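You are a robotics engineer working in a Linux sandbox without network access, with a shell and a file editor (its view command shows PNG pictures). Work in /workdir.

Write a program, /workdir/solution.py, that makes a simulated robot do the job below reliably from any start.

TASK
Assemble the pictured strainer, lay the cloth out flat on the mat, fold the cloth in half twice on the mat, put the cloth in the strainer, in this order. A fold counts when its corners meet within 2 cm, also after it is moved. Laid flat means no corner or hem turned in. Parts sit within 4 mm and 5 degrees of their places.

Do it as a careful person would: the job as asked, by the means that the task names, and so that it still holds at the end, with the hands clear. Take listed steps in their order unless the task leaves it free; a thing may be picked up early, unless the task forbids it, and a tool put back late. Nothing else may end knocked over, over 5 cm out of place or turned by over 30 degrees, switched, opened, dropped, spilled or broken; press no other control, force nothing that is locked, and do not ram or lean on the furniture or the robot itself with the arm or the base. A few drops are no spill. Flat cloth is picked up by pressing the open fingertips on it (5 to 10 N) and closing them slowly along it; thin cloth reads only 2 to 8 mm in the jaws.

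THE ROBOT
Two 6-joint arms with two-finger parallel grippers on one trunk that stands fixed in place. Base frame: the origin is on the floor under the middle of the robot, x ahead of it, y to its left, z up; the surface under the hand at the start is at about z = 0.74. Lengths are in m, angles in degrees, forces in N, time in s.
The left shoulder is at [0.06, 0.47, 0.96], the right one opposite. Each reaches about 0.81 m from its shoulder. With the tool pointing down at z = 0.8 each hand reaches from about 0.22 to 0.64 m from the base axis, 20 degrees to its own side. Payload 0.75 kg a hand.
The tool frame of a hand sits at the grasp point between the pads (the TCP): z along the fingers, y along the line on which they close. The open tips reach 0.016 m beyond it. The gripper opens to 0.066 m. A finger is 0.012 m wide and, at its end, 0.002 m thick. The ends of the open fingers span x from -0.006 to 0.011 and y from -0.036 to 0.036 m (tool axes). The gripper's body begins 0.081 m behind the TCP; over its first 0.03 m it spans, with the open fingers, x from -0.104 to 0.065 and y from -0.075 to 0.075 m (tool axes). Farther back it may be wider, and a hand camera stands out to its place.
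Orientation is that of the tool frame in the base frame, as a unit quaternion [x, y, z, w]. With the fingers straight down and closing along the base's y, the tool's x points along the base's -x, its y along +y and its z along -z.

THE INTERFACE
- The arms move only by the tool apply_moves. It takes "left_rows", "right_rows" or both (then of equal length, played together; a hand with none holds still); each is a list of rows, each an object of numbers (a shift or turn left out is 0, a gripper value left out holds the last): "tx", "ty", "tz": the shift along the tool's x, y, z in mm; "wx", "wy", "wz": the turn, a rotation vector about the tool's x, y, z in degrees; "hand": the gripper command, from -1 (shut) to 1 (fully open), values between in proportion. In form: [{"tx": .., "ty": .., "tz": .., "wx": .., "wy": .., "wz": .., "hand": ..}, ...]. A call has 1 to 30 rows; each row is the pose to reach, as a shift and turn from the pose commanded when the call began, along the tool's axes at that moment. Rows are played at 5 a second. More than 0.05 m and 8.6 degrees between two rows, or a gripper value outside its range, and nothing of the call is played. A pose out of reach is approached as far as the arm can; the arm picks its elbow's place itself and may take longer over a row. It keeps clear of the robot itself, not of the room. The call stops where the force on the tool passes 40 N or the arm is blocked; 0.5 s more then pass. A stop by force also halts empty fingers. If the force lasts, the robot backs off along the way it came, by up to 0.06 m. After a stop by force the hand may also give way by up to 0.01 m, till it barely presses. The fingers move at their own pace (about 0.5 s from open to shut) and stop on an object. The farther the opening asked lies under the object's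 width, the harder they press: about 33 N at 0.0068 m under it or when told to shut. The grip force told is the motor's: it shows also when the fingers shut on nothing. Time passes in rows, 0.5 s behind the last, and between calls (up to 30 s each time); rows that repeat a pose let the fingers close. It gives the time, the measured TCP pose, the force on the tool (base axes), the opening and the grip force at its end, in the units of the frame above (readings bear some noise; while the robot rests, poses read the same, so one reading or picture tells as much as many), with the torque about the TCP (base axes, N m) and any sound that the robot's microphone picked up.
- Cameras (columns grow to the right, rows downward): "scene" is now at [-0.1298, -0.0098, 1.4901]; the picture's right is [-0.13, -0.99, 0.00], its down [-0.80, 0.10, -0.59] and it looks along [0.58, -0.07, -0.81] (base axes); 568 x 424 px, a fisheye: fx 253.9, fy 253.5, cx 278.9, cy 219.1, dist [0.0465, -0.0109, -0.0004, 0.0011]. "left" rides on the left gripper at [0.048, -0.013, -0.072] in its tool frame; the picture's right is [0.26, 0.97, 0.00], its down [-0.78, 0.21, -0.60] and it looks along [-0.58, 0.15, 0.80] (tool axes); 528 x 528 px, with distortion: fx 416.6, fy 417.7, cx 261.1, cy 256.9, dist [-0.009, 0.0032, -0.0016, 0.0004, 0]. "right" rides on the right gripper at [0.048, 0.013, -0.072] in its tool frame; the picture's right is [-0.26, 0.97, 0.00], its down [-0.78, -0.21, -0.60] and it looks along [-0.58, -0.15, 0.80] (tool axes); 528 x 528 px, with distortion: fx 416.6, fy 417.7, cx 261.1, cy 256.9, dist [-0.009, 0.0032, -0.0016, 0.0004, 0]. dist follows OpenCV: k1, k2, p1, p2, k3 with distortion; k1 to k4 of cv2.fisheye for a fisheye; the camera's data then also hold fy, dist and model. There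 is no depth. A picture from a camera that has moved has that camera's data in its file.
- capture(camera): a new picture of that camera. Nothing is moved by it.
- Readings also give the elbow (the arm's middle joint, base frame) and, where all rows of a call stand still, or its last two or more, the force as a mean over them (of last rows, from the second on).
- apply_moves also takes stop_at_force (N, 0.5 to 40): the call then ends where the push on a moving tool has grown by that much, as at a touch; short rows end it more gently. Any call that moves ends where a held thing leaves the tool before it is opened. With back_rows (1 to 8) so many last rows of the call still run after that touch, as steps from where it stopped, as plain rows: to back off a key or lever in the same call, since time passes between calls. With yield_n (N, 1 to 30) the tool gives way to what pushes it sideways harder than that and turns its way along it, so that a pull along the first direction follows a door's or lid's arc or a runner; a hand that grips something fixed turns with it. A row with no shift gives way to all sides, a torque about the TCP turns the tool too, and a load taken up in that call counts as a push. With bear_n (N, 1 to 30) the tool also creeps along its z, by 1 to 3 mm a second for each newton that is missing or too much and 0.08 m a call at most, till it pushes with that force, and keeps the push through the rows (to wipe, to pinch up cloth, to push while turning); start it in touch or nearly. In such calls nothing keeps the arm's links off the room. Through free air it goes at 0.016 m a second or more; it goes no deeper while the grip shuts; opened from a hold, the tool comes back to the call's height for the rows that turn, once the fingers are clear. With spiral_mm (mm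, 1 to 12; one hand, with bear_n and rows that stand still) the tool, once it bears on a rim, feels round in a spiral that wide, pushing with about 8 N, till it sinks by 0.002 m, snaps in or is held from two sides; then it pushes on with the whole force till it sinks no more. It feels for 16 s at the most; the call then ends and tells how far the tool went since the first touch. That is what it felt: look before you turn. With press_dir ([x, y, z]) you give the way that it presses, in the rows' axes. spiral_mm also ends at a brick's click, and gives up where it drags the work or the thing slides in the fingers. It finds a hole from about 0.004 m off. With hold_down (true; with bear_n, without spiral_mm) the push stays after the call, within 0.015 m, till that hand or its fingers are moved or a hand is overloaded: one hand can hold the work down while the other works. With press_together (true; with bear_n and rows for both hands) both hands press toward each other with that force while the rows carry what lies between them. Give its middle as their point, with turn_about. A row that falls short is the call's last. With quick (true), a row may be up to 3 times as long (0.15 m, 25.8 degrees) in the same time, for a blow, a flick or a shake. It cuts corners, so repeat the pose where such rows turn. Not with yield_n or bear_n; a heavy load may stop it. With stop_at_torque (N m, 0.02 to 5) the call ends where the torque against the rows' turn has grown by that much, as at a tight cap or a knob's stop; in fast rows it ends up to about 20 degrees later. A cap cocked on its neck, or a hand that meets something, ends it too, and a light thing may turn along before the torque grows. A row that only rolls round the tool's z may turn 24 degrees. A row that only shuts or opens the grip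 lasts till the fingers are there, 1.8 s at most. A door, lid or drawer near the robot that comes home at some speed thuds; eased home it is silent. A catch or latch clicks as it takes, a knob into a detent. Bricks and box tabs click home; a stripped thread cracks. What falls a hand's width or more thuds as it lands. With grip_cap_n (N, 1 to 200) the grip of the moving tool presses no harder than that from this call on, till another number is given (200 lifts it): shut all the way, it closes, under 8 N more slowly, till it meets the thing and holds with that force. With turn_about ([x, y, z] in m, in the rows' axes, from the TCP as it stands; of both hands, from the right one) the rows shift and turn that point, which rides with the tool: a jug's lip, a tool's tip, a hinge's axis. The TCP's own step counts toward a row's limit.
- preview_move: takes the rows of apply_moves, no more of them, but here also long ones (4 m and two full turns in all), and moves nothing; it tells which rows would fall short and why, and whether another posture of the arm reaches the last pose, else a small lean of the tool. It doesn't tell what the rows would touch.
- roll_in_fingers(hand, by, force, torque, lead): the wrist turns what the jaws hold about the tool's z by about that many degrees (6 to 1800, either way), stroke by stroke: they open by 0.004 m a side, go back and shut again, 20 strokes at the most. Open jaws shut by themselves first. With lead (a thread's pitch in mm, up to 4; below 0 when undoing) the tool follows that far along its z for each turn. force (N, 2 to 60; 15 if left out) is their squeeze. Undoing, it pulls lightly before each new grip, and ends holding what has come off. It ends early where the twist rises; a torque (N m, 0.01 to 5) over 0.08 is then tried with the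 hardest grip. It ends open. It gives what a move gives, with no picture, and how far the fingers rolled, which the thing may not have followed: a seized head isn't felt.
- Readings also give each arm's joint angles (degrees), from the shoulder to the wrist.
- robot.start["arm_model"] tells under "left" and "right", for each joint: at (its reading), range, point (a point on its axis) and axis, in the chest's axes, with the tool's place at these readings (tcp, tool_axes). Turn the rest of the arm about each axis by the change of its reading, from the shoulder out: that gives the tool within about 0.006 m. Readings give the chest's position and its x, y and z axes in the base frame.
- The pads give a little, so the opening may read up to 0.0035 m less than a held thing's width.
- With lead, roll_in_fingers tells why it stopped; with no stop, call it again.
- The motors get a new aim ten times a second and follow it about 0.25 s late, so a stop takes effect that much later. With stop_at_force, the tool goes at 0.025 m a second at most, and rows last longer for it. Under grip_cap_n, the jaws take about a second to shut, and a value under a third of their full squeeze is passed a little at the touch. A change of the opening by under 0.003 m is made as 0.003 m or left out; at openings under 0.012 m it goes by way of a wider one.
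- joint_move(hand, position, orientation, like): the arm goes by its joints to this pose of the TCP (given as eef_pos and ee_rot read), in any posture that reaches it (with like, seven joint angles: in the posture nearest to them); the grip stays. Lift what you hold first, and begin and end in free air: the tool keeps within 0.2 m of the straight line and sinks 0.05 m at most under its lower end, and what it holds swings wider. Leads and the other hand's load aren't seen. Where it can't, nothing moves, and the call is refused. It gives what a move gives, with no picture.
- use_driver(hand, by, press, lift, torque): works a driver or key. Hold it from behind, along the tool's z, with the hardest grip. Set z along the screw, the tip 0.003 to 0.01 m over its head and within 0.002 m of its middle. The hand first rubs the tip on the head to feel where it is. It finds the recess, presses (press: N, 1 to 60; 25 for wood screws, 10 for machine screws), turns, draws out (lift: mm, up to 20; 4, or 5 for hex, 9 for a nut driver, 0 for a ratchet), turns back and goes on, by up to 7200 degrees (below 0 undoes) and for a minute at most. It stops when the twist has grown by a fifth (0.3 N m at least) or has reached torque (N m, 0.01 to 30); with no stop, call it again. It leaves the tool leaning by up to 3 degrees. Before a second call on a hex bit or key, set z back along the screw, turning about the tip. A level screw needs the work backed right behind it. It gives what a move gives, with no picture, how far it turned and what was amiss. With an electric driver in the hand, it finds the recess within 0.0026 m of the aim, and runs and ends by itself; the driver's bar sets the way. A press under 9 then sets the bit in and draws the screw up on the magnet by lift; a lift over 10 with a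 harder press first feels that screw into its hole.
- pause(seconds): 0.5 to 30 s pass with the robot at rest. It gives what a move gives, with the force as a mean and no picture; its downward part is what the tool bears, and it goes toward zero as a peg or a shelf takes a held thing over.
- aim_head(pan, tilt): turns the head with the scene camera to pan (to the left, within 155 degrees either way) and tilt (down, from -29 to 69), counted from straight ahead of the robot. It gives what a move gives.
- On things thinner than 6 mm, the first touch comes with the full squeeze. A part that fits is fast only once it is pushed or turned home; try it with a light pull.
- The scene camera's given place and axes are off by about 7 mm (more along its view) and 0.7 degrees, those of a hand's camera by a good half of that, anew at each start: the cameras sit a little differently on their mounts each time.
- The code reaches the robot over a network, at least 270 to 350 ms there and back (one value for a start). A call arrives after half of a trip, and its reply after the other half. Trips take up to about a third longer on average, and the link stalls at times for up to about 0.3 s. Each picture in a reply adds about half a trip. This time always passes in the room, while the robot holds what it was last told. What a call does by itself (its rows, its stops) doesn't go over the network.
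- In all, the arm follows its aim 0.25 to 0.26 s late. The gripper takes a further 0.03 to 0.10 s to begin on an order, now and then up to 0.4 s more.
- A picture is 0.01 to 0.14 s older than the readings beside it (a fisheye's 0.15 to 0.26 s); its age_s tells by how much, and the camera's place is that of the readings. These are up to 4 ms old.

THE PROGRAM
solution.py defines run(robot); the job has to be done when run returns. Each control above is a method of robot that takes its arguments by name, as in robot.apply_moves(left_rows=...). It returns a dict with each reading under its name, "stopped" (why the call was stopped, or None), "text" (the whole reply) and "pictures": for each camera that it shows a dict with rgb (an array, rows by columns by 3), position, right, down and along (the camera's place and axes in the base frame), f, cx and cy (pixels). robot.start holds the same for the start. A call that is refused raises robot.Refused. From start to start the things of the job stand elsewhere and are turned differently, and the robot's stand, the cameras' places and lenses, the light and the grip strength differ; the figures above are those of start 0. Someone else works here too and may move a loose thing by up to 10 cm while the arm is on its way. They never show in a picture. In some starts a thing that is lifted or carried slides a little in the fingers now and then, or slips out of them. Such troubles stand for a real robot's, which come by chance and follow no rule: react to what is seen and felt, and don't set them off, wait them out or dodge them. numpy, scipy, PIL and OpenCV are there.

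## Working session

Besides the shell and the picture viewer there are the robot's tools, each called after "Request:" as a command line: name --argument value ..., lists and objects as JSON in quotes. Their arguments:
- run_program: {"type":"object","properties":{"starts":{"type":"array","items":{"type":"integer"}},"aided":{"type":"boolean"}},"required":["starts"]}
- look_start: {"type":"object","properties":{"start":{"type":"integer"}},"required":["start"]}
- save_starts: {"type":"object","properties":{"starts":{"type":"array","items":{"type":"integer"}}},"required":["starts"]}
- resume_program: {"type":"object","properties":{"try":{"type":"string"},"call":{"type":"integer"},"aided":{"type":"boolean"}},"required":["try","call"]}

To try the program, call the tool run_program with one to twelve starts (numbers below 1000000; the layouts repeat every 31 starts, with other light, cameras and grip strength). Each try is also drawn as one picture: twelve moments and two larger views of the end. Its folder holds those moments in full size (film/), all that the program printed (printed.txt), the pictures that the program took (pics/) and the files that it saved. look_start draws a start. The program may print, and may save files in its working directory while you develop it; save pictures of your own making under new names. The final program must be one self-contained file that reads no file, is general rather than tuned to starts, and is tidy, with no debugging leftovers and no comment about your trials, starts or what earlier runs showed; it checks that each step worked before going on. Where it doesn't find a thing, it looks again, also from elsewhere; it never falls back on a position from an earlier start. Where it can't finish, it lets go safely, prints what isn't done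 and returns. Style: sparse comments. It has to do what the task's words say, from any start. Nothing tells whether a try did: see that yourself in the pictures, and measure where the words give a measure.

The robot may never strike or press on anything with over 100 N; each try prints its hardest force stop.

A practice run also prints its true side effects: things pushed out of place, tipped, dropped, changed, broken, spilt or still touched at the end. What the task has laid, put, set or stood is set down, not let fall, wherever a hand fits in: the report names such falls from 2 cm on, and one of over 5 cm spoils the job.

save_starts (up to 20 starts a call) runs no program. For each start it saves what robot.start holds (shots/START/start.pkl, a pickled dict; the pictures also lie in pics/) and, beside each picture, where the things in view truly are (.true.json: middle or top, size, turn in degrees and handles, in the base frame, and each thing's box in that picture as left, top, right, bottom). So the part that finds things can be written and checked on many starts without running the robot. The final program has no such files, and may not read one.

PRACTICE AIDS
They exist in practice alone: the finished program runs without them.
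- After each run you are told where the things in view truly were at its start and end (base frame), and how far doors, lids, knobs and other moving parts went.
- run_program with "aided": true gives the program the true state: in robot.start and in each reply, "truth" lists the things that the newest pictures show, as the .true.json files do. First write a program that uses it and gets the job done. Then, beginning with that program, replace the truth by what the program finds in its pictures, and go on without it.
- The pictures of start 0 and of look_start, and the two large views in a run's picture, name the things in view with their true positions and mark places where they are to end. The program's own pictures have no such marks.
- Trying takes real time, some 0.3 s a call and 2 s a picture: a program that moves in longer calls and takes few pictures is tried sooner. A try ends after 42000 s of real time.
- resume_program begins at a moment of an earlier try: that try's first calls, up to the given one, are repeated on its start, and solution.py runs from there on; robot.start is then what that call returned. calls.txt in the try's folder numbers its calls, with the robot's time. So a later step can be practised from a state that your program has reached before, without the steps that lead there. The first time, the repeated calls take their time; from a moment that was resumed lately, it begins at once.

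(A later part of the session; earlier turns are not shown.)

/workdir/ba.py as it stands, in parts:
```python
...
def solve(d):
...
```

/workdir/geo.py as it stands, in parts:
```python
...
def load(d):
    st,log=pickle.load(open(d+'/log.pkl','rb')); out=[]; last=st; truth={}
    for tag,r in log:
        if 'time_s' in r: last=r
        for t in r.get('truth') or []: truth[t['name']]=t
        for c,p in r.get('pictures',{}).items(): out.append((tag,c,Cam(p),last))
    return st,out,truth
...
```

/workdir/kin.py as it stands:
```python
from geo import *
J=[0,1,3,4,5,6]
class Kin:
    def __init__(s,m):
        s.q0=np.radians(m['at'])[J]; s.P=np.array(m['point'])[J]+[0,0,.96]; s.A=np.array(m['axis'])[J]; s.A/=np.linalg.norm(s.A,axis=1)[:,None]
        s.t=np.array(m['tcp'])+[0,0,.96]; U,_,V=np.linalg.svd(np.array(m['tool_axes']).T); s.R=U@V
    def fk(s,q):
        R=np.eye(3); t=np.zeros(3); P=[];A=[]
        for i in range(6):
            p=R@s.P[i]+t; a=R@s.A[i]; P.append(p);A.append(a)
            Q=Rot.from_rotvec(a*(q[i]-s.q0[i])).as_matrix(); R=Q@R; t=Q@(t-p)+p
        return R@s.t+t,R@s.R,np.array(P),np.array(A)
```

View /workdir/v/a.png

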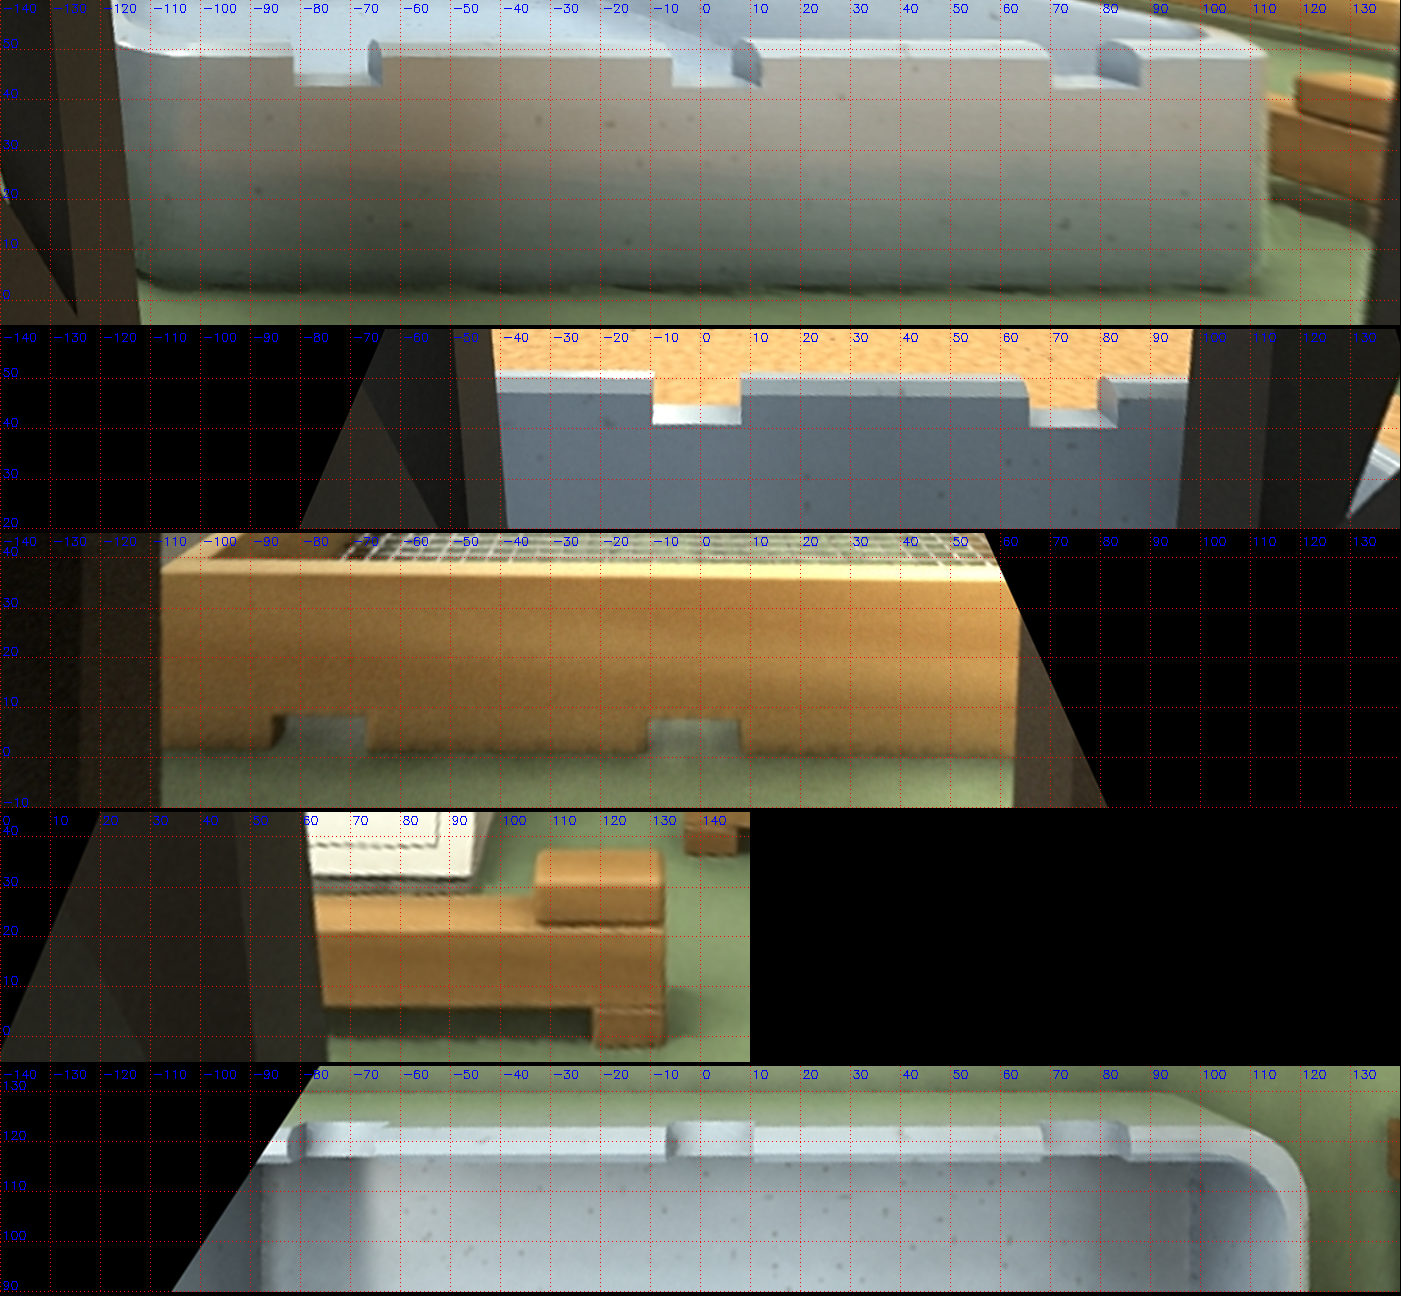

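```bash
cd /workdir; cat > fit2.py <<'E'
from kin import *
import sys
np.set_printoptions(suppress=True,linewidth=200,precision=2)
for d in sys.argv[1:]:
  resu,am=pickle.load(open(d+'/ba.pkl','rb'))
  for h in ('right','left'):
    K=Kin(am[h]); rs=[r for r in resu if r['h']==h]
    B={k:[] for k in ('base','dir','gsign','gain','len','world','g')};y=[];Ws=[]; prev=None
    for r in rs:
        l=r['last']; q=np.radians(l[h+'_joint angles'])[J]; p,R,P,A=K.fk(q); c=r['nom'][0]
        if prev is None: prev=q; continue
        D=np.sign(q-prev); prev=q
        Jc=np.r_[np.cross(A,c-P).T,A.T]; M=np.zeros((6,6)); M[:3,:3]=R; M[3:,3:]=R
        e=np.r_[r['true'][0]-c,Rot.from_matrix(r['true'][1]@r['nom'][1].T).as_rotvec()]
        pts=[(P[1]+P[2])/2,(P[2]+P[4])/2,P[4]+R[:,2]*0.09]; ms=[(0.8,1),(0.7,2),(0.6,5)]
        tq=np.array([sum(np.cross(x-P[j],[0,0,-9.8*m])@A[j] for x,(m,k) in zip(pts,ms) if j<=k) for j in range(6)])
        un=lambda v:np.r_[v/np.linalg.norm(v),0,0,0]
        B['base'].append(np.c_[Jc*.03,M*([.004]*3+[.007]*3)]); B['dir'].append(Jc*D*.005); B['gsign'].append(Jc*np.tanh(tq/.03)*.005); B['gain'].append(Jc*q*.02)
        B['len'].append(np.array([un(P[2]-P[1]),un(P[4]-P[2]),un(A[1])]).T*.005); B['g'].append(Jc*tq*[0,.002,.003,.03,.03,0])
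        B['world'].append(np.c_[np.eye(6)[:,:3]*.005,np.r_[np.cross(np.eye(3),c-P[1]).T,np.eye(3)]*.01])
        y.append(e); Ws.append(np.linalg.inv(np.linalg.cholesky(r['cov']*.2+np.diag([1e-4]*3+[2e-4]*3)**2)))
    y=np.array(y); Ws=np.array(Ws); good=np.array([r['sd'][:3].max()<0.001 for r in rs[1:]])
    print(d,h)
    for ks in (['base'],['base','dir'],['base','gsign'],['base','g'],['base','gain'],['base','len'],['base','world'],['base','g','gain'],['base','g','world'],['base','g','world','gain']):
        A_=np.concatenate([np.array(B[k]) for k in ks],2); n=A_.shape[2]; Am=(Ws@A_).reshape(-1,n); ym=(Ws@y[...,None]).ravel()
        x=np.linalg.solve(Am.T@Am+np.eye(n),Am.T@ym); rr=(y-A_@x)[good]
        print('  ',ks[1:],'chi %.2f'%(ym-Am@x).std(),rr[:,:3].std(0)*1000,np.degrees(rr[:,3:].std(0)),x[12:] if len(ks)==2 else '')
E
python3 fit2.py runs/005_start0 runs/005_start4
```

```text
runs/005_start0 right
   [] chi 7.16 [0.66 1.56 0.97] [0.17 0.08 0.08] 
   ['dir'] chi 6.84 [0.61 1.53 0.98] [0.17 0.08 0.08] [ 0.09  0.2   0.09 -0.11  0.19  0.05]
   ['gsign'] chi 6.52 [0.58 1.53 0.98] [0.2  0.06 0.07] [ 0.   -0.06  0.14  0.12 -0.5  -2.3 ]
   ['g'] chi 6.35 [0.63 1.55 0.8 ] [0.19 0.08 0.07] [ 0.    0.46  0.87  0.26 -0.38  0.  ]
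   ['gain'] chi 5.85 [0.48 1.3  0.74] [0.2  0.1  0.11] [ 0.33  0.08 -0.24 -0.22 -0.12  0.05]
   ['len'] chi 4.92 [0.45 1.34 0.65] [0.11 0.04 0.05] [-0.55 -0.56  0.86]
   ['world'] chi 1.12 [0.16 0.19 0.11] [0.03 0.02 0.02] [-1.59 -0.07  0.13 -0.02 -0.81  0.05]
   ['g', 'gain'] chi 5.59 [0.5  1.24 0.79] [0.19 0.09 0.1 ] 
   ['g', 'world'] chi 1.09 [0.15 0.19 0.11] [0.03 0.02 0.02] 
   ['g', 'world', 'gain'] chi 1.05 [0.16 0.2  0.1 ] [0.03 0.02 0.02] 
runs/005_start0 left
   [] chi 4.50 [0.45 0.58 0.57] [0.11 0.09 0.07] 
   ['dir'] chi 4.44 [0.47 0.58 0.58] [0.11 0.09 0.06] [ 0.02 -0.1  -0.09  0.04  0.   -0.01]
   ['gsign'] chi 4.40 [0.44 0.59 0.56] [0.1  0.1  0.06] [ 0.    0.02  0.03 -0.19  0.02  0.13]
   ['g'] chi 4.22 [0.4  0.63 0.58] [0.1  0.09 0.05] [ 0.    0.08  1.44 -0.28  0.07  0.  ]
   ['gain'] chi 4.14 [0.45 0.54 0.61] [0.1  0.1  0.05] [ 0.18 -0.05 -0.1   0.16 -0.1   0.02]
   ['len'] chi 3.34 [0.24 0.4  0.58] [0.06 0.04 0.06] [ 0.07 -0.11 -0.93]
   ['world'] chi 1.09 [0.14 0.18 0.17] [0.05 0.02 0.02] [-0.39 -0.17  0.26  0.35 -0.96 -0.03]
   ['g', 'gain'] chi 3.94 [0.38 0.62 0.69] [0.09 0.09 0.04] 
   ['g', 'world'] chi 1.09 [0.14 0.18 0.17] [0.05 0.02 0.02] 
   ['g', 'world', 'gain'] chi 1.03 [0.13 0.19 0.17] [0.05 0.03 0.01] 
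runs/005_start4 right
   [] chi 5.13 [0.91 1.1  0.91] [0.15 0.13 0.08] 
   ['dir'] chi 4.94 [0.91 1.04 0.91] [0.14 0.13 0.08] [-0.07  0.03  0.14  0.04  0.03 -0.15]
   ['gsign'] chi 5.02 [0.86 1.08 0.92] [0.15 0.15 0.08] [ 0.    0.06 -0.07 -0.09  0.19  0.72]
   ['g'] chi 4.18 [0.82 1.1  0.6 ] [0.14 0.13 0.07] [ 0.   -0.78 -0.13 -0.3  -0.13  0.  ]
   ['gain'] chi 3.57 [0.7  0.88 0.55] [0.15 0.12 0.11] [-0.33 -0.12  0.33  0.22  0.37 -0.06]
   ['len'] chi 3.28 [0.95 0.59 0.36] [0.07 0.08 0.07] [0.44 0.71 0.37]
   ['world'] chi 2.05 [0.29 0.27 0.18] [0.03 0.03 0.06] [ 0.69  1.18  0.23 -0.69  0.25  0.25]
   ['g', 'gain'] chi 3.50 [0.71 0.86 0.59] [0.16 0.12 0.11] 
   ['g', 'world'] chi 1.93 [0.25 0.27 0.12] [0.03 0.02 0.06] 
   ['g', 'world', 'gain'] chi 1.84 [0.27 0.27 0.14] [0.03 0.02 0.04] 
runs/005_start4 left
   [] chi 7.28 [0.26 0.22 0.27] [0.05 0.11 0.04] 
   ['dir'] chi 7.03 [0.26 0.34 0.42] [0.06 0.1  0.04] [-0.03  0.28  0.15 -0.07 -0.11  0.06]
   ['gsign'] chi 7.27 [0.25 0.21 0.27] [0.06 0.11 0.04] [ 0.   -0.02  0.04  0.06 -0.03 -1.04]
   ['g'] chi 7.06 [0.25 0.2  0.25] [0.07 0.1  0.04] [ 0.    0.01 -1.12  0.21 -0.16  0.  ]
   ['gain'] chi 6.85 [0.33 0.48 0.33] [0.06 0.1  0.08] [-0.39  0.08  0.05 -0.15  0.02 -0.04]
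   ['len'] chi 7.15 [0.34 0.28 0.26] [0.07 0.11 0.03] [-0.18 -0.01  0.4 ]
   ['world'] chi 7.02 [0.27 0.23 0.35] [0.05 0.08 0.05] [-0.23 -0.1  -0.09 -0.72 -0.28  0.04]
   ['g', 'gain'] chi 6.67 [0.33 0.41 0.33] [0.06 0.11 0.07] 
   ['g', 'world'] chi 6.74 [0.24 0.22 0.35] [0.08 0.08 0.05] 
   ['g', 'world', 'gain'] chi 6.40 [0.31 0.32 0.35] [0.08 0.09 0.1 ] 
```

```bash
cd /workdir; mv src/x_base.py .; cat > src/10_core.py <<'E'
"""Assemble the strainer, lay the cloth flat, fold it twice and put it in the strainer."""
import itertools

import cv2
import numpy as np
from scipy.ndimage import map_coordinates
from scipy.spatial.transform import Rotation

TABLE = 0.74
MAT_TOP = TABLE + 0.004
UP = np.array([0.0, 0.0, 1.0])


class Failed(Exception):
    """A step that could not be completed."""


# ---------------------------------------------------------------- geometry

def unit(v):
    v = np.asarray(v, float)
    return v / np.maximum(np.linalg.norm(v, axis=-1, keepdims=True), 1e-12)


def norm(v):
    return np.linalg.norm(v, axis=-1)


def turn(rotvec):
    return cv2.Rodrigues(np.asarray(rotvec, float))[0]


def rotvec(R):
    return Rotation.from_matrix(R).as_rotvec()


def spin(degrees):
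    return turn(UP * np.radians(degrees))


def heading(v):
    return np.degrees(np.arctan2(v[1], v[0]))


def toward(degrees):
    return spin(degrees)[:, 0]


def wrap(degrees, period=360):
    return (degrees + period / 2) % period - period / 2


def at(p, z):
    return np.array([p[0], p[1], z], float)


def pose(p, R=np.eye(3)):
    T = np.eye(4)
    T[:3, :3], T[:3, 3] = R, p
    return T


def apply(T, points):
    return np.asarray(points, float) @ T[:3, :3].T + T[:3, 3]


def inverse(T):
    return pose(-T[:3, :3].T @ T[:3, 3], T[:3, :3].T)


def shifted(T, v):
    return pose(T[:3, 3] + v, T[:3, :3])


def nudged(T, x):
    """T shifted by x[:3] and turned about its own origin by x[3:], in base axes."""
    return pose(T[:3, 3] + x[:3], turn(x[3:]) @ T[:3, :3])


def difference(A, B):
    """The nudge that takes B to A."""
    return np.r_[A[:3, 3] - B[:3, 3], rotvec(A[:3, :3] @ B[:3, :3].T)]


def orthonormal(M):
    U, _, V = np.linalg.svd(np.asarray(M, float))
    return U @ V


def tool_down(yaw, lean=0.0, lean_heading=None):
    """Fingers down, the hand camera looking along yaw; the tips then swung by lean toward lean_heading."""
    axis = np.cross(toward(yaw if lean_heading is None else lean_heading), UP)
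    return turn(axis * np.radians(lean)) @ spin(yaw) @ np.diag([-1.0, 1.0, -1.0])


def least_squares(residuals, x, scale=1.0, steps=5):
    """Gauss-Newton with Cauchy weights; x is in units of its prior spread about zero."""
    x = np.array(x, float)
    for _ in range(steps):
        r = residuals(x)
        J = np.stack([(residuals(x + 1e-3 * e) - r) / 1e-3 for e in np.eye(len(x))], 1)
        w = 1 / (1 + (r / scale) ** 2)
        x -= np.linalg.solve(J.T @ (J * w[:, None]) + np.eye(len(x)), J.T @ (w * r) + x)
    return x


def disc(radius):
    size = 2 * int(round(radius)) + 1
    return cv2.getStructuringElement(cv2.MORPH_ELLIPSE, (size, size))


def blur(image, sigma):
    return cv2.GaussianBlur(np.asarray(image, np.float32), (0, 0), sigma)


def largest(mask):
    count, labels, stats, _ = cv2.connectedComponentsWithStats(mask.astype(np.uint8))
    if count < 2:
        return np.zeros(mask.shape, bool)
    return labels == 1 + np.argmax(stats[1:, cv2.CC_STAT_AREA])


# ---------------------------------------------------------------- pictures

class View:
    """One picture with its lens, its pose T and colour features."""

    def __init__(self, picture, balance, hidden=None):
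        self.raw = np.asarray(picture['rgb'])[..., :3]
        axes = np.array([picture['right'], picture['down'], picture['along']]).T
        self.given = self.T = pose(picture['position'], orthonormal(axes))
        self.f = np.array([picture['f'], picture.get('fy', picture['f'])])
        self.c = np.array([picture['cx'], picture['cy']])
        self.dist = np.array(picture['dist'], float)
        self.fisheye = picture['model'] == 'fisheye'
        self.hidden = np.zeros(self.raw.shape[:2], bool) if hidden is None else hidden
        self.develop(balance)

    def develop(self, balance):
        self.rgb = self.raw.astype(np.float32) * np.float32(balance)
        logs = np.log(blur(self.rgb, 0.5 if self.fisheye else 0.8) + 4)
        self.red = logs[..., 0] - logs[..., 1]
        self.blue = logs[..., 2] - logs[..., 1]
        self.light = logs[..., 1]
        self.dark = self.raw.max(2) < 55

    @property
    def eye(self):
        return self.T[:3, 3]

    def project(self, points):
        X = (np.asarray(points, float) - self.eye) @ self.T[:3, :3]
        d = self.dist
        if self.fisheye:
            r = np.hypot(X[..., 0], X[..., 1]) + 1e-12
            t = np.arctan2(r, X[..., 2])
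            gain = t * np.polyval([d[3], d[2], d[1], d[0], 1], t * t) / r
            return X[..., :2] * gain[..., None] * self.f + self.c
        z = np.maximum(X[..., 2], 1e-3)
        x, y = X[..., 0] / z, X[..., 1] / z
        r2 = np.minimum(x * x + y * y, 2)
        k = np.polyval([d[4], d[1], d[0], 1], r2)
        u = x * k + 2 * d[2] * x * y + d[3] * (r2 + 2 * x * x)
        v = y * k + 2 * d[3] * x * y + d[2] * (r2 + 2 * y * y)
        return np.stack([u, v], -1) * self.f + self.c

    def own_rays(self, pixels):
        K = np.array([[self.f[0], 0, self.c[0]], [0, self.f[1], self.c[1]], [0, 0, 1]])
        undistort = cv2.fisheye.undistortPoints if self.fisheye else cv2.undistortPoints
        flat = undistort(np.asarray(pixels, float).reshape(-1, 1, 2), K, self.dist).reshape(-1, 2)
        return np.c_[flat, np.ones(len(flat))]

    def land(self, own_rays, z):
        rays = own_rays @ self.T[:3, :3].T
        return self.eye + rays * ((z - self.eye[2]) / rays[:, 2])[:, None]

    @staticmethod
    def sample(image, pixels, outside=0.0):
        return map_coordinates(np.asarray(image, np.float32), [pixels[..., 1], pixels[..., 0]], order=1, cval=outside)


class Plan:
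    """A level grid onto which pictures are mapped; rows run along x, columns along y."""

    def __init__(self, centre, half_x, half_y, step):
        self.step = step
        self.origin = np.array([centre[0] - half_x, centre[1] - half_y])
        self.z = centre[2]
        self.shape = (int(round(2 * half_x / step)) + 1, int(round(2 * half_y / step)) + 1)
        self.points = self.place(np.stack(np.indices(self.shape), -1))

    def place(self, cells):
        xy = self.origin + np.asarray(cells) * self.step
        return np.concatenate([xy, np.full(xy.shape[:-1] + (1,), self.z)], -1)

    def cell(self, points):
        return (np.asarray(points)[..., :2] - self.origin) / self.step

    def map(self, view, *images):
        """The images on the grid, and last where the view sees it."""
        uv = view.project(self.points).astype(np.float32)
        maps = [cv2.remap(np.asarray(i, np.float32), uv, None, cv2.INTER_LINEAR) for i in images + (~view.hidden,)]
        return maps[:-1] + [maps[-1] > 0.99]

    def read(self, image, points):
        return View.sample(image, self.cell(points)[..., ::-1])

    def box(self, mask):
        """Middle, side lengths and heading of the smallest rectangle round the mask."""
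        centre, size, angle = cv2.minAreaRect(np.argwhere(mask).astype(np.float32))
        return self.place(centre), np.array(size) * self.step, angle

E
cat > src/20_arm.py <<'E'

# ---------------------------------------------------------------- arms

JOINTS = [0, 1, 3, 4, 5, 6]
FULL_OPEN = 0.066
TIP = 0.016
# The soft joints: spring rates, sag per N m of gravity torque and half the friction band.
STIFFNESS = np.array([43.0, 265.0, 227.0, 10.4, 37.0, 10.4])
SAG = np.radians([0.0, 0.19, 0.22, 1.6, 0.6, 0.0])
BAND = np.radians([0.17, 0.52, 0.36, 0.25, 0.13, 0.2])
# Spread of the unknown errors: the arm's base pose, the joints' zeros and the camera's mount.
ERROR_SPREAD = np.r_[[0.005] * 3, [0.01] * 3, [0.015] * 3, [0.05] * 3, [0.003] * 3, [0.005] * 3]


class Arm:
    """Kinematics, calibration and command state of one arm. Joint angles are as the motors read them."""

    def __init__(self, name, start):
        model = start['arm_model'][name]
        chest = np.array(start['chest position'])
        self.name = name
        self.side = 1 if name == 'left' else -1
        self.home = np.radians(model['at'])[JOINTS]
        self.limits = np.radians(model['range'])[JOINTS]
        self.points = np.array(model['point'])[JOINTS] + chest
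        self.axes = unit(np.array(model['axis'])[JOINTS])
        self.tcp = pose(np.array(model['tcp']) + chest, orthonormal(np.array(model['tool_axes']).T))
        self.shoulder = self.points[1]
        self.given_mount = inverse(self.tcp) @ View(start['pictures'][name], 1).given
        self.set_errors(np.zeros(18))
        self.q = self.goal = self.home.copy()
        self.aim = None
        self.lost = True
        self.way = np.zeros(6)
        self.bias = np.zeros(6)
        self.width = start[name + '_width']
        self.balance = np.ones(3)
        self.fingers = None

    def set_errors(self, errors):
        self.base = nudged(pose(self.shoulder), errors[:6]) @ pose(-self.shoulder)
        self.zeros = errors[6:12]
        self.mount = nudged(self.given_mount, errors[12:])

    def chain(self, q):
        R, t = np.eye(3), np.zeros(3)
        points, axes = np.empty((6, 3)), np.empty((6, 3))
        for i in range(6):
            points[i], axes[i] = R @ self.points[i] + t, R @ self.axes[i]
            Q = turn(axes[i] * (q[i] - self.home[i]))
            R, t = Q @ R, Q @ (t - points[i]) + points[i]
        return pose(t, R) @ self.tcp, points, axes

    def jacobian(self, q):
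        T, points, axes = self.chain(q)
        return T, np.r_[np.cross(axes, T[:3, 3] - points).T, axes.T]

    def solve(self, target, q):
        """Joint angles that put the nominal chain at the target, or None."""
        for _ in range(30):
            T, J = self.jacobian(q)
            error = difference(target, T)
            if np.abs(error).max() < 2e-5:
                return q
            step = np.linalg.solve(J.T @ J + 1e-6 * np.eye(6), J.T @ error)
            q = q + step * min(1, 0.6 / np.abs(step).max())
        return None

    def tool(self, q=None):
        """Where the tool truly is."""
        return self.base @ self.chain((self.q if q is None else q) + self.zeros)[0]

    def reach(self, T, near=None, margin=3.0):
        """Joint angles for a true tool pose, with the elbow up and clear of limits and singularities, or None."""
        target = inverse(self.base) @ T
        wrist = apply(target, [0, 0, -norm(self.points[4] - self.tcp[:3, 3])]) - self.shoulder
        if norm(wrist) > norm(self.points[2] - self.shoulder) + norm(self.points[4] - self.points[2]):
            return None
        if near is None:
            q = np.radians([heading(wrist) * self.axes[0, 2], 20, 95, 0, 50, 0])
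            seed, _, axes = self.chain(q)
            q[5] = difference(target, seed)[3:] @ axes[5]
        else:
            q = near + self.zeros
        q = self.solve(target, q)
        if q is None:
            return None
        q = wrap(q, 2 * np.pi) - self.zeros
        low = np.maximum(self.limits[:, 0], np.radians([-180, -180, 22, -110, 8, -180]))
        high = np.minimum(self.limits[:, 1], np.radians([180, 180, 165, 110, 180, 180]))
        return q if np.all((q > low + np.radians(margin)) & (q < high - np.radians(margin))) else None

    def command(self, q, force):
        """The joint command that brings the arm to q against gravity and friction, and pushes with force."""
        T, points, axes = self.chain(q)
        masses = [((points[1] + points[2]) / 2, 0.8, 1), ((points[2] + points[4]) / 2, 0.7, 2),
                  (points[4] + 0.09 * T[:3, 2], 0.6, 5)]
        gravity = sum((np.cross(p - points, -9.8 * m * UP) * axes).sum(1) * (np.arange(6) <= last)
                      for p, m, last in masses)
        torque = np.cross(axes, T[:3, 3] - points) @ force
        return q - SAG * gravity + BAND * self.way + self.bias + torque / STIFFNESS

    def read(self, reply):
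        q = np.radians(reply[self.name + '_joint angles'])[JOINTS]
        T, J = self.jacobian(q)
        error = np.array(reply[self.name + '_eef_pos']) - T[:3, 3]
        self.q = q + J[:3].T @ np.linalg.solve(J[:3] @ J[:3].T + 0.01 * np.eye(3), error)
        self.width = reply[self.name + '_width']
        self.grip_force = reply[self.name + '_grasp_force']

    def bearing(self, p):
        return heading(np.asarray(p) - self.shoulder)

    def viewpoint(self, target, R, distance, pixel_row=-0.2):
        """The tool pose from which the hand camera sees the target, a little off the fingers' side of the picture."""
        ray = R @ self.mount[:3, :3] @ unit([0, pixel_row, 1])
        return pose(target - ray * distance - R @ self.mount[:3, 3], R)


class Rig:
    """The robot: both arms, in true poses, and the cameras."""

    def __init__(self, robot):
        self.robot = robot
        self.left, self.right = self.arms = Arm('left', robot.start), Arm('right', robot.start)
        self.scene_error = np.zeros(6)
        self.scene_balance = np.ones(3)
        self.stopped = None

    def other(self, arm):
        return self.right if arm is self.left else self.left

    def take(self, reply):
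        for arm in self.arms:
            arm.read(reply)
        self.stopped = reply['stopped']

    def look(self, arm=None):
        """A picture of the arm's hand camera, or of the scene camera."""
        name = arm.name if arm else 'scene'
        picture = self.robot.capture(camera=name)['pictures'][name]
        if arm is None:
            view = View(picture, self.scene_balance)
            view.T = nudged(view.given, self.scene_error)
        else:
            view = View(picture, arm.balance, arm.fingers)
            q = arm.solve(view.given @ inverse(arm.given_mount), arm.q)
            view.q = arm.q = arm.q if q is None else q
            view.T = arm.tool() @ arm.mount
        view.arm = arm
        dbg_view(view)  # DBG
        return view

    def rest(self, seconds):
        self.take(self.robot.pause(seconds=seconds))

    def sync(self, arm, q):
        """Go to q by a joint move, after which the commanded pose is known."""
        arm.way, arm.bias = np.sign(q - arm.q), np.zeros(6)
        aim = arm.command(q, np.zeros(3))
        T = arm.chain(aim)[0]
        self.take(self.robot.joint_move(hand=arm.name, position=T[:3, 3].tolist(),
                                        orientation=Rotation.from_matrix(T[:3, :3]).as_quat().tolist(),
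                                        like=np.insert(np.degrees(aim), 2, 0.0).tolist()))
        arm.goal, arm.aim, arm.lost = q, aim, False

    def play(self, paths, widths=None, forces=None, **options):
        """Follow joint paths of equal length. Widths and forces may be given per arm, as one value or one per row."""
        count = len(next(iter(paths.values())))
        aims, grips = {}, {}
        for arm, path in paths.items():
            push = np.broadcast_to((forces or {}).get(arm, np.zeros(3)), (count, 3))
            aims[arm] = [arm.aim]
            for before, q, force in zip([arm.goal] + list(path), path, push):
                arm.way = np.where(np.abs(q - before) > np.radians(0.03), np.sign(q - before), arm.way)
                aims[arm].append(arm.command(q, force))
            if (widths or {}).get(arm) is not None:
                grips[arm] = np.broadcast_to(widths[arm], count)
            arm.goal = path[-1]
        rows = []
        for i in range(count):
            steps = [difference(arm.chain(a[i + 1])[0], arm.chain(a[i])[0]) for arm, a in aims.items()]
            parts = int(max(max(norm(s[:3]) / 0.048, np.degrees(norm(s[3:])) / 8.3) for s in steps)) + 1
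            rows += [(i, {arm: a[i] + (a[i + 1] - a[i]) * k / parts for arm, a in aims.items()})
                     for k in range(1, parts + 1)]
        for first in range(0, len(rows), 30):
            batch = rows[first:first + 30]
            call = {arm.name + '_rows': [self.row(arm, row[arm], grips[arm][i] if arm in grips else None)
                                         for i, row in batch] for arm in paths}
            self.take(self.robot.apply_moves(**call, **options))
            for arm in paths:
                arm.aim = batch[-1][1][arm]
            dbg_play(self, paths, forces, first + 30 >= len(rows))  # DBG
            if self.stopped:
                for arm in paths:
                    arm.goal, arm.lost, arm.bias = arm.q, True, np.zeros(6)
                    arm.aim = arm.command(arm.q, np.zeros(3))
                return False
        return True

    @staticmethod
    def row(arm, aim, width):
        step = inverse(arm.chain(arm.aim)[0]) @ arm.chain(aim)[0]
        values = np.r_[step[:3, 3] * 1000, np.degrees(rotvec(step[:3, :3]))]
        row = dict(zip(('tx', 'ty', 'tz', 'wx', 'wy', 'wz'), values.tolist()))
        if width is not None:
            row['hand'] = float(np.clip(2 * width / FULL_OPEN - 1, -1, 1))
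        return row

    @staticmethod
    def lines(routes, step):
        """Joint paths along straight lines through each arm's poses, all arms passing them together."""
        paths = {arm: [arm.goal] for arm in routes}
        for leg in zip(*routes.values()):
            starts = [arm.tool(paths[arm][-1]) for arm in routes]
            moves = [difference(T, S) for T, S in zip(leg, starts)]
            count = int(max(max(norm(m[:3]) / step, np.degrees(norm(m[3:])) / 7) for m in moves)) + 1
            for arm, S, m in zip(routes, starts, moves):
                for k in range(1, count + 1):
                    q = arm.reach(nudged(S, m * k / count), paths[arm][-1], margin=0)
                    if q is None or np.abs(q - paths[arm][-1]).max() > 1:
                        raise Failed(f'the {arm.name} arm does not reach its way')
                    paths[arm].append(q)
        return {arm: path[1:] for arm, path in paths.items()}

    def follow(self, routes, step=0.035, **options):
        for arm in routes:
            arm.bias = arm.bias * 0.5
        return self.play(self.lines(routes, step), **options)

    def move(self, arm, *poses, step=0.035, width=None, force=np.zeros(3), **options):
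        return self.follow({arm: poses}, step, widths={arm: width}, forces={arm: force}, **options)

    def travel(self, goals, width=None):
        """Free moves by the joints; a low hand rises on the way so as to pass over the things on the table."""
        paths = {}
        for arm, T in goals.items():
            q = arm.reach(T, margin=0)
            if q is None:
                raise Failed(f'the {arm.name} arm does not reach its goal')
            if arm.aim is None:
                self.sync(arm, q)
            elif arm.lost:
                self.sync(arm, arm.q)
            paths[arm], arm.bias = q, np.zeros(6)
        count = 1
        for arm, q in paths.items():
            marks = [arm.tool(arm.goal + (q - arm.goal) * t) for t in np.linspace(0, 1, 9)]
            moves = np.array([difference(b, a) for a, b in zip(marks, marks[1:])])
            count = max(count, int(8 * max(norm(moves[:, :3]).max() / 0.044, np.degrees(norm(moves[:, 3:]).max()) / 7.8)) + 1)
        return self.play({arm: np.linspace(arm.goal, q, count + 1)[1:] for arm, q in paths.items()},
                         widths={arm: width for arm in paths})

    def settle(self, arms, tolerance=0.001, turn_tolerance=0.5, tries=4):
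        """Correct what sag and friction have left between the arms and their goals."""
        for _ in range(tries):
            off = [arm for arm in arms if not self.arrived(arm, tolerance, turn_tolerance)]
            if not off:
                return True
            for arm in off:
                error = arm.goal - arm.q
                error[np.abs(error) < np.radians([0.05, 0.05, 0.05, 0.12, 0.08, 0.25])] = 0
                arm.way = np.where(error * arm.way > 0, arm.way, np.where(error == 0, arm.way, np.sign(error) * 0.7))
                arm.bias = arm.bias + np.clip(error, -0.04, 0.04)
            self.play({arm: [arm.goal] for arm in off})
        return all(self.arrived(arm, tolerance, turn_tolerance) for arm in arms)

    @staticmethod
    def arrived(arm, tolerance, turn_tolerance):
        error = difference(arm.tool(arm.goal), arm.tool())
        return norm(error[:3]) < tolerance and np.degrees(norm(error[3:])) < turn_tolerance

    def grip(self, arms, width, force=np.zeros(3), **options):
        return self.play({arm: [arm.goal] for arm in arms}, {arm: width for arm in arms},
                         {arm: force for arm in arms}, **options)

    @staticmethod
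    def parked(arm):
        return pose([0.34, 0.56 * arm.side, 0.98], tool_down(0))

    def park(self, *arms):
        self.travel({arm: self.parked(arm) for arm in arms or self.arms}, FULL_OPEN)

E
cat > src/30_fit.py <<'E'

# ---------------------------------------------------------------- fitting shapes to pictures

class Shape:
    """A rigid thing made of boxes (low corner, high corner; mm), with points along their edges."""

    def __init__(self, boxes, feature, keep=None, spacing=6):
        self.boxes = np.array(boxes, float) / 1000
        self.feature = feature
        points, tangents = [], []
        for box in self.boxes:
            for axis, ends in itertools.product(range(3), itertools.product((0, 1), repeat=2)):
                length = box[1, axis] - box[0, axis]
                count = int(length * 1000 / (spacing if length > 0.04 else 3))
                edge = np.tile(box[np.insert(ends, axis, 0), range(3)], (count, 1))
                edge[:, axis] += (np.arange(count) + 0.5) * length / max(count, 1)
                points.append(edge)
                tangents.append(np.tile(np.eye(3)[axis], (count, 1)))
        points, tangents = np.concatenate(points), np.concatenate(tangents)
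        kept = np.ones(len(points), bool) if keep is None else keep(points * 1000)
        self.points, self.tangents = points[kept], tangents[kept]

    def depth(self, T, eye, targets):
        """How far along the rays from the eye to the targets the thing is met (1 is at the target)."""
        origin = apply(inverse(T), eye)
        rays = apply(inverse(T), targets) - origin
        t = (self.boxes - origin)[None] / np.where(np.abs(rays) < 1e-9, 1e-9, rays)[:, None, None]
        enter, leave = t.min(2).max(2), t.max(2).min(2)
        return np.where((enter < leave) & (leave > 0), enter, np.inf).min(1)

    def outline(self, view, T, others=()):
        """The edge points on the visible silhouette: own coordinates, pixels and outward pixel normals."""
        P = apply(T, self.points)
        side = unit(np.cross(self.tangents @ T[:3, :3].T, P - view.eye)) * 0.0005
        a, b = (np.isfinite(self.depth(T, view.eye, P + s * side)) for s in (1, -1))
        on = a != b
        P, side, tangents = P[on], (side * np.where(a, -1, 1)[:, None])[on], self.tangents[on] @ T[:3, :3].T
        beyond = P + side * norm(P - view.eye)[:, None] / view.f[0] * 5000
        free = ~np.isfinite(self.depth(T, view.eye, beyond))
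        for shape, S in others:
            free &= shape.depth(S, view.eye, beyond) > (np.inf if shape.feature is self.feature else 1) - 1e-9
            free &= shape.depth(S, view.eye, P - side) > 1
        pixels = view.project(P)
        normals = unit(view.project(P + 0.001 * tangents) - pixels)[:, ::-1] * [1, -1]
        normals *= np.sign(((view.project(P + side) - pixels) * normals).sum(1))[:, None]
        free &= view.sample(~view.hidden, pixels) > 0.99
        return self.points[on][free], pixels[free], normals[free]

    def edges(self, view, T, reach, others=()):
        """Where the silhouette is seen, up to reach (m) away: points, pixels, normals and how many were sought."""
        points, pixels, normals = self.outline(view, T, others)
        half = 1.5 if view.fisheye else 2.5
        reach = max(1.5, reach * view.f[0] / norm(T[:3, 3] - view.eye))
        k = int(2 * half)
        steps = np.arange(-int(2 * reach) - k, int(2 * reach) + k + 1) / 2
        line = pixels[:, None] + normals[:, None] * steps[None, :, None]
        value = view.sample(self.feature(view), line)
        bad = view.sample(view.hidden | view.dark, line, 1) > 0.5
        drop = np.where(bad[:, :-2 * k] | bad[:, 2 * k:], 0, value[:, :-2 * k] - value[:, 2 * k:])
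        drop += 0.3 * (value[:, k - 1:-k - 1] - value[:, k + 1:len(steps) - k + 1]) * (drop > 0)
        best = np.argmax(drop * (1 - 0.4 * (steps[k:-k] / reach) ** 2), 1)
        index = np.arange(len(points))
        window = line[index[:, None], best[:, None] + np.arange(2 * k + 1)]
        colour = np.stack([view.sample(view.rgb[..., c], window) for c in range(3)], -1)
        contrast = colour[:, 0] - colour[:, -1]
        share = ((colour - colour[:, -1:]) * contrast[:, None]).sum(2) / ((contrast ** 2).sum(1)[:, None] + 1)
        found = window[:, 0] + normals * (np.clip(share, 0, 1).sum(1) / 2 - 0.25)[:, None]
        good = drop[index, best] > 0.45
        return points[good], found[good], normals[good], int((~bad[:, len(steps) // 2 - k]).sum())

    def fit(self, views, T, spread, reaches=(0.012, 0.006, 0.003, 0.002), others=()):
        """The pose near T that matches the views, and the share of the silhouette that agrees with it."""
        spread, x = np.asarray(spread, float), np.zeros(6)
        for reach in reaches:
            seen = [view.__class__ and self.edges(view, nudged(T, x * spread), reach, others) for view in views]

            def residuals(x):
                S = nudged(T, x * spread)
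                return np.concatenate([misfit(view, S, edges) for view, edges in zip(views, seen)]) / 1.5

            x = least_squares(residuals, x, max(0.5, reach * 250), 3)
        agree = (np.abs(residuals(x)) < 1).sum() / max(30, sum(edges[3] for edges in seen))
        dbg_fit(self, views, nudged(T, x * spread), seen, agree)  # DBG
        return nudged(T, x * spread), agree


def misfit(view, T, edges):
    points, pixels, normals, _ = edges
    return ((view.project(apply(T, points)) - pixels) * normals).sum(1)


def ramp(value, low, high):
    return np.clip((value - low) / (high - low), 0, 1)


def woodiness(view):
    return ramp(view.red, -0.05, 0.12) * ramp(view.blue, -0.12, -0.25)


def blueness(view):
    return ramp(view.blue - 0.5 * view.red, -0.2, 0.02)


ON_TABLE = [0.02, 0.02, 1e-5, 1e-5, 1e-5, 0.1]
MAT = Shape([[(-175, -175, -4), (175, 175, 0)]], woodiness, lambda p: np.abs(p[:, :2]).min(1) < 155, spacing=10)
MAT_HALF = 0.175
MAT_COLOUR = np.exp([0.24, 0.0, -0.44])


# ---------------------------------------------------------------- calibration on the mat

# Point looked at (from the mat's middle, y toward the arm), yaw from the arm's bearing, lean, sideways lean, distance.
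CALIBRATION_VIEWS = [(-0.02, 0.03, 0, 5, 0, 0.42), (-0.10, 0.10, -50, -15, 10, 0.30), (0.04, 0.08, 45, 0, -15, 0.30),
                     (-0.06, 0.02, 10, 25, 0, 0.24), (-0.08, 0.08, 95, -10, -20, 0.32), (0.03, 0.10, -90, -10, 22, 0.28),
                     (-0.10, 0.11, 0, -28, 0, 0.24), (0.00, 0.02, -35, 12, 25, 0.34)]


def find_mat(rig):
    for tilt in (45, 52, 38):
        rig.take(rig.robot.aim_head(pan=0, tilt=tilt))
        view = rig.look()
        plan = Plan([0.5, 0, MAT_TOP], 0.4, 0.7, 0.003)
        wood, _ = plan.map(view, woodiness(view))
        mask = largest(cv2.morphologyEx((wood > 0.5).astype(np.uint8), cv2.MORPH_OPEN, disc(13)))
        if mask.any():
            centre, size, angle = plan.box(mask)
            if np.abs(size - 2 * MAT_HALF).max() < 0.06:
                return pose(centre, spin(wrap(angle, 90))), view
    raise Failed('the mat was not found')


def white_balance(views, mat):
    plan = Plan(mat[:3, 3], 0.13, 0.13, 0.01)
    colours = np.concatenate([rgb[seen] for rgb, seen in (plan.map(view, view.raw) for view in views)])
    colours = colours[(colours.max(1) < 245) & (colours.min(1) > 40)]
    if len(colours) < 50:
        return np.ones(3)
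    return np.clip(MAT_COLOUR / np.median(colours / colours[:, 1:2], 0), 0.85, 1.15)


def cork_matches(views, mat, search):
    """Pairs of rays, from two views each, that meet the same spot of the mat's grain."""
    plan, half = Plan(mat[:3, 3], 0.19, 0.19, 0.0008), 20
    grain, clear, detail = [], [], []
    for view in views:
        grey, wood, seen = plan.map(view, view.raw[..., 1:].mean(2), woodiness(view))
        detail.append((view.eye[2] - MAT_TOP) / norm(plan.points - view.eye) ** 2)
        good = seen & (blur(wood, 2) > 0.3) & (detail[-1] > 1.2)
        grain.append((blur(grey, 1.2) - blur(grey, 5)) * good)
        clear.append(cv2.erode(good.astype(np.uint8), np.ones((2 * half + 7,) * 2)))
    spots = [[] for _ in views]
    pairs = []
    for i, j in itertools.product(range(62, plan.shape[0] - 61, 35), repeat=2):
        seen = [k for k in range(len(views)) if clear[k][i, j]]
        if len(seen) < 2:
            continue
        first = max(seen, key=lambda k: detail[k][i, j])
        patch = grain[first][i - half:i + half + 1, j - half:j + half + 1]
        spots[first].append((i, j))
        for k in set(seen) - {first}:
            wide = half + search
            score = cv2.matchTemplate(grain[k][i - wide:i + wide + 1, j - wide:j + wide + 1], patch, cv2.TM_CCOEFF_NORMED)
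            a, b = np.unravel_index(np.argmax(score), score.shape)
            if score[a, b] > 0.45 and 0 < min(a, b) and max(a, b) < 2 * search:
                fine = [(s[0] - s[2]) / (2 * (s[0] - 2 * s[1] + s[2]) - 1e-9) for s in (score[a - 1:a + 2, b], score[a, b - 1:b + 2])]
                spots[k].append((i + a - search + fine[0], j + b - search + fine[1]))
                pairs.append([(first, len(spots[first]) - 1), (k, len(spots[k]) - 1)])
    rays = [view.own_rays(view.project(plan.place(s))) if s else np.zeros((0, 3)) for view, s in zip(views, spots)]
    offsets = np.cumsum([0] + [len(s) for s in spots])
    return rays, np.array([[offsets[k] + n for k, n in pair] for pair in pairs], int).reshape(-1, 2)


def calibrate(rig):
    """Find the errors of both arms and all cameras from pictures of the mat. Returns the mat's pose."""
    rig.park()
    mat, scene = find_mat(rig)
    rig.scene_balance = white_balance([scene], mat)
    views = []
    for arm in rig.arms:
        own = []
        for dx, dy, yaw, lean, sideways, distance in CALIBRATION_VIEWS:
            for inward in np.arange(0, 0.2, 0.02):
                target = mat[:3, 3] + [dx, dy * arm.side, 0]
                target -= toward(arm.bearing(target)) * inward
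                look = arm.bearing(target) + yaw * arm.side
                R = turn(toward(look) * np.radians(-sideways * arm.side)) @ tool_down(look, lean)
                T = arm.viewpoint(target, R, distance)
                if arm.reach(T, margin=6) is not None:
                    rig.travel({arm: T})
                    own.append(rig.look(arm))
                    break
        rig.park(arm)
        brightest = np.sort([blur(view.raw.max(2), 1) for view in own], 0)[-2]
        arm.fingers = cv2.dilate(cv2.morphologyEx((brightest < 105).astype(np.uint8), cv2.MORPH_OPEN, disc(4)), disc(4)) > 0
        arm.balance = white_balance(own, mat)
        for view in own:
            view.hidden = arm.fingers
            view.develop(arm.balance)
        views += own
    scene.develop(rig.scene_balance)

    def use(x):
        for arm, errors in zip(rig.arms, (x[:18], x[18:36])):
            arm.set_errors(errors * ERROR_SPREAD)
        for view in views:
            view.T = view.arm.tool(view.q) @ view.arm.mount
        rig.scene_error = x[36:42] * np.r_[[0.006] * 3, [0.01] * 3]
        scene.T = nudged(scene.given, rig.scene_error)
        return nudged(mat, np.r_[x[42:44] * 0.03, 0, 0, 0, x[44] * 0.05])

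    def residuals(x):
        S = use(x)
        r = [misfit(view, S, edges) / 2 for view, edges in zip(views + [scene], outlines)]
        if len(pairs):
            spots = np.concatenate([view.land(own, MAT_TOP) for view, own in zip(views, rays)])
            r.append((spots[pairs[:, 0]] - spots[pairs[:, 1]])[:, :2].ravel() / 0.0008)
        return np.concatenate(r)

    x, pairs = np.zeros(45), []
    for reach, search, scale in ((0.045, 0, 10), (0.025, 0, 4), (0.01, 0, 1.5), (0.005, 16, 1), (0.003, 5, 0.4)):
        S = use(x)
        outlines = [MAT.edges(view, S, reach) for view in views + [scene]]
        if search:
            rays, pairs = cork_matches(views, S, search)
        x = least_squares(residuals, x, scale, 3)
        dbg('calib', reach, len(pairs), np.median(np.abs(residuals(x))), np.percentile(np.abs(residuals(x)), 90))  # DBG
    if np.median(np.abs(residuals(x))) > 0.6:
        raise Failed('the arms could not be calibrated on the mat')
    dbg('errors', x, use(x)[:3, 3])  # DBG
    return use(x)

E
sed -i 's/view.__class__ and self.edges/self.edges/' src/30_fit.py
cat > src/85_dbg.py <<'E'

# ---- debugging (development builds only)
import pickle, time, os, traceback
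DBG = dict(calls=[], notes=[], t=0.0, truth={}, n=0, pics=0, file=None, draw=os.environ.get('DRAW'))
np.set_printoptions(suppress=True, precision=4, linewidth=200)


def dbg(*a):
    if DBG['file'] is None:
        DBG['file'] = open(os.environ.get('DBGLOG', 'dbg.txt'), 'w')
    print(f"[{DBG['n']} {DBG['t']:.0f}s p{DBG['pics']}]", *[np.round(x, 4) if isinstance(x, (float, np.ndarray)) else x for x in a], file=DBG['file'], flush=True)


def note(tag, **k):
    DBG['notes'].append((tag, DBG['n'], k))


def dbg_view(view):
    view.index = DBG['pics']
    note('view', index=view.index, T=view.T, arm=view.arm.name if view.arm else None, cloth=DBG['truth'].get('cloth'))


def dbg_play(rig, paths, forces, last):
    if rig.stopped:
        dbg('STOPPED', rig.stopped)
    for arm in paths:
        if last:
            note('play', arm=arm.name, goal=arm.goal, q=arm.q, aim=arm.aim, way=arm.way, bias=arm.bias, n=len(paths[arm]), force=(forces or {}).get(arm), T=arm.tool(), G=arm.tool(arm.goal), width=arm.width)


def dbg_fit(shape, views, T, seen, agree):
    if DBG['draw']:
        for view, e in zip(views, seen):
            im = np.ascontiguousarray(view.raw[..., ::-1]); k = 3 if view.fisheye else 1.5
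            im = cv2.resize(im, None, fx=k, fy=k, interpolation=cv2.INTER_CUBIC)
            for pts, col in ((shape.outline(view, T)[1], (255, 0, 0)), (e[1], (0, 0, 255))):
                for u in pts:
                    cv2.circle(im, tuple(int(x) for x in np.clip(((u + .5) * k - .5) * 8, -9999, 99999)), 9, col, -1, cv2.LINE_AA, 3)
            cv2.putText(im, f'{agree:.2f}', (5, 40), 0, 0.8, (0, 255, 255), 2)
            DBG['fits'] = DBG.get('fits', 0) + 1
            cv2.imwrite(f"{DBG['draw']}/fit_{view.index:03d}_{DBG['fits']:03d}.png", im)


def dbg_image(name, im):
    if DBG['draw']:
        cv2.imwrite(f"{DBG['draw']}/{name}_{DBG['pics']:03d}.png", im)


def truth(name):
    return DBG['truth'].get(name)


class Recorder:
    def __init__(s, robot):
        s.robot, s.start, s.Refused = robot, robot.start, robot.Refused
        s.keep(robot.start)

    def keep(s, r):
        DBG['t'] = r.get('time_s', DBG['t'])
        names = {t['name'] for t in r.get('truth') or []}
        for n in names:
            DBG['truth'][n] = [t for t in r['truth'] if t['name'] == n]

    def __getattr__(s, name):
        def call(**k):
            try:
                r = getattr(s.robot, name)(**k)
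            except s.Refused as e:
                DBG['calls'].append((name, k, str(e))); dbg('REFUSED', name, e)
                raise
            DBG['n'] += 1; DBG['pics'] += len(r['pictures']); s.keep(r)
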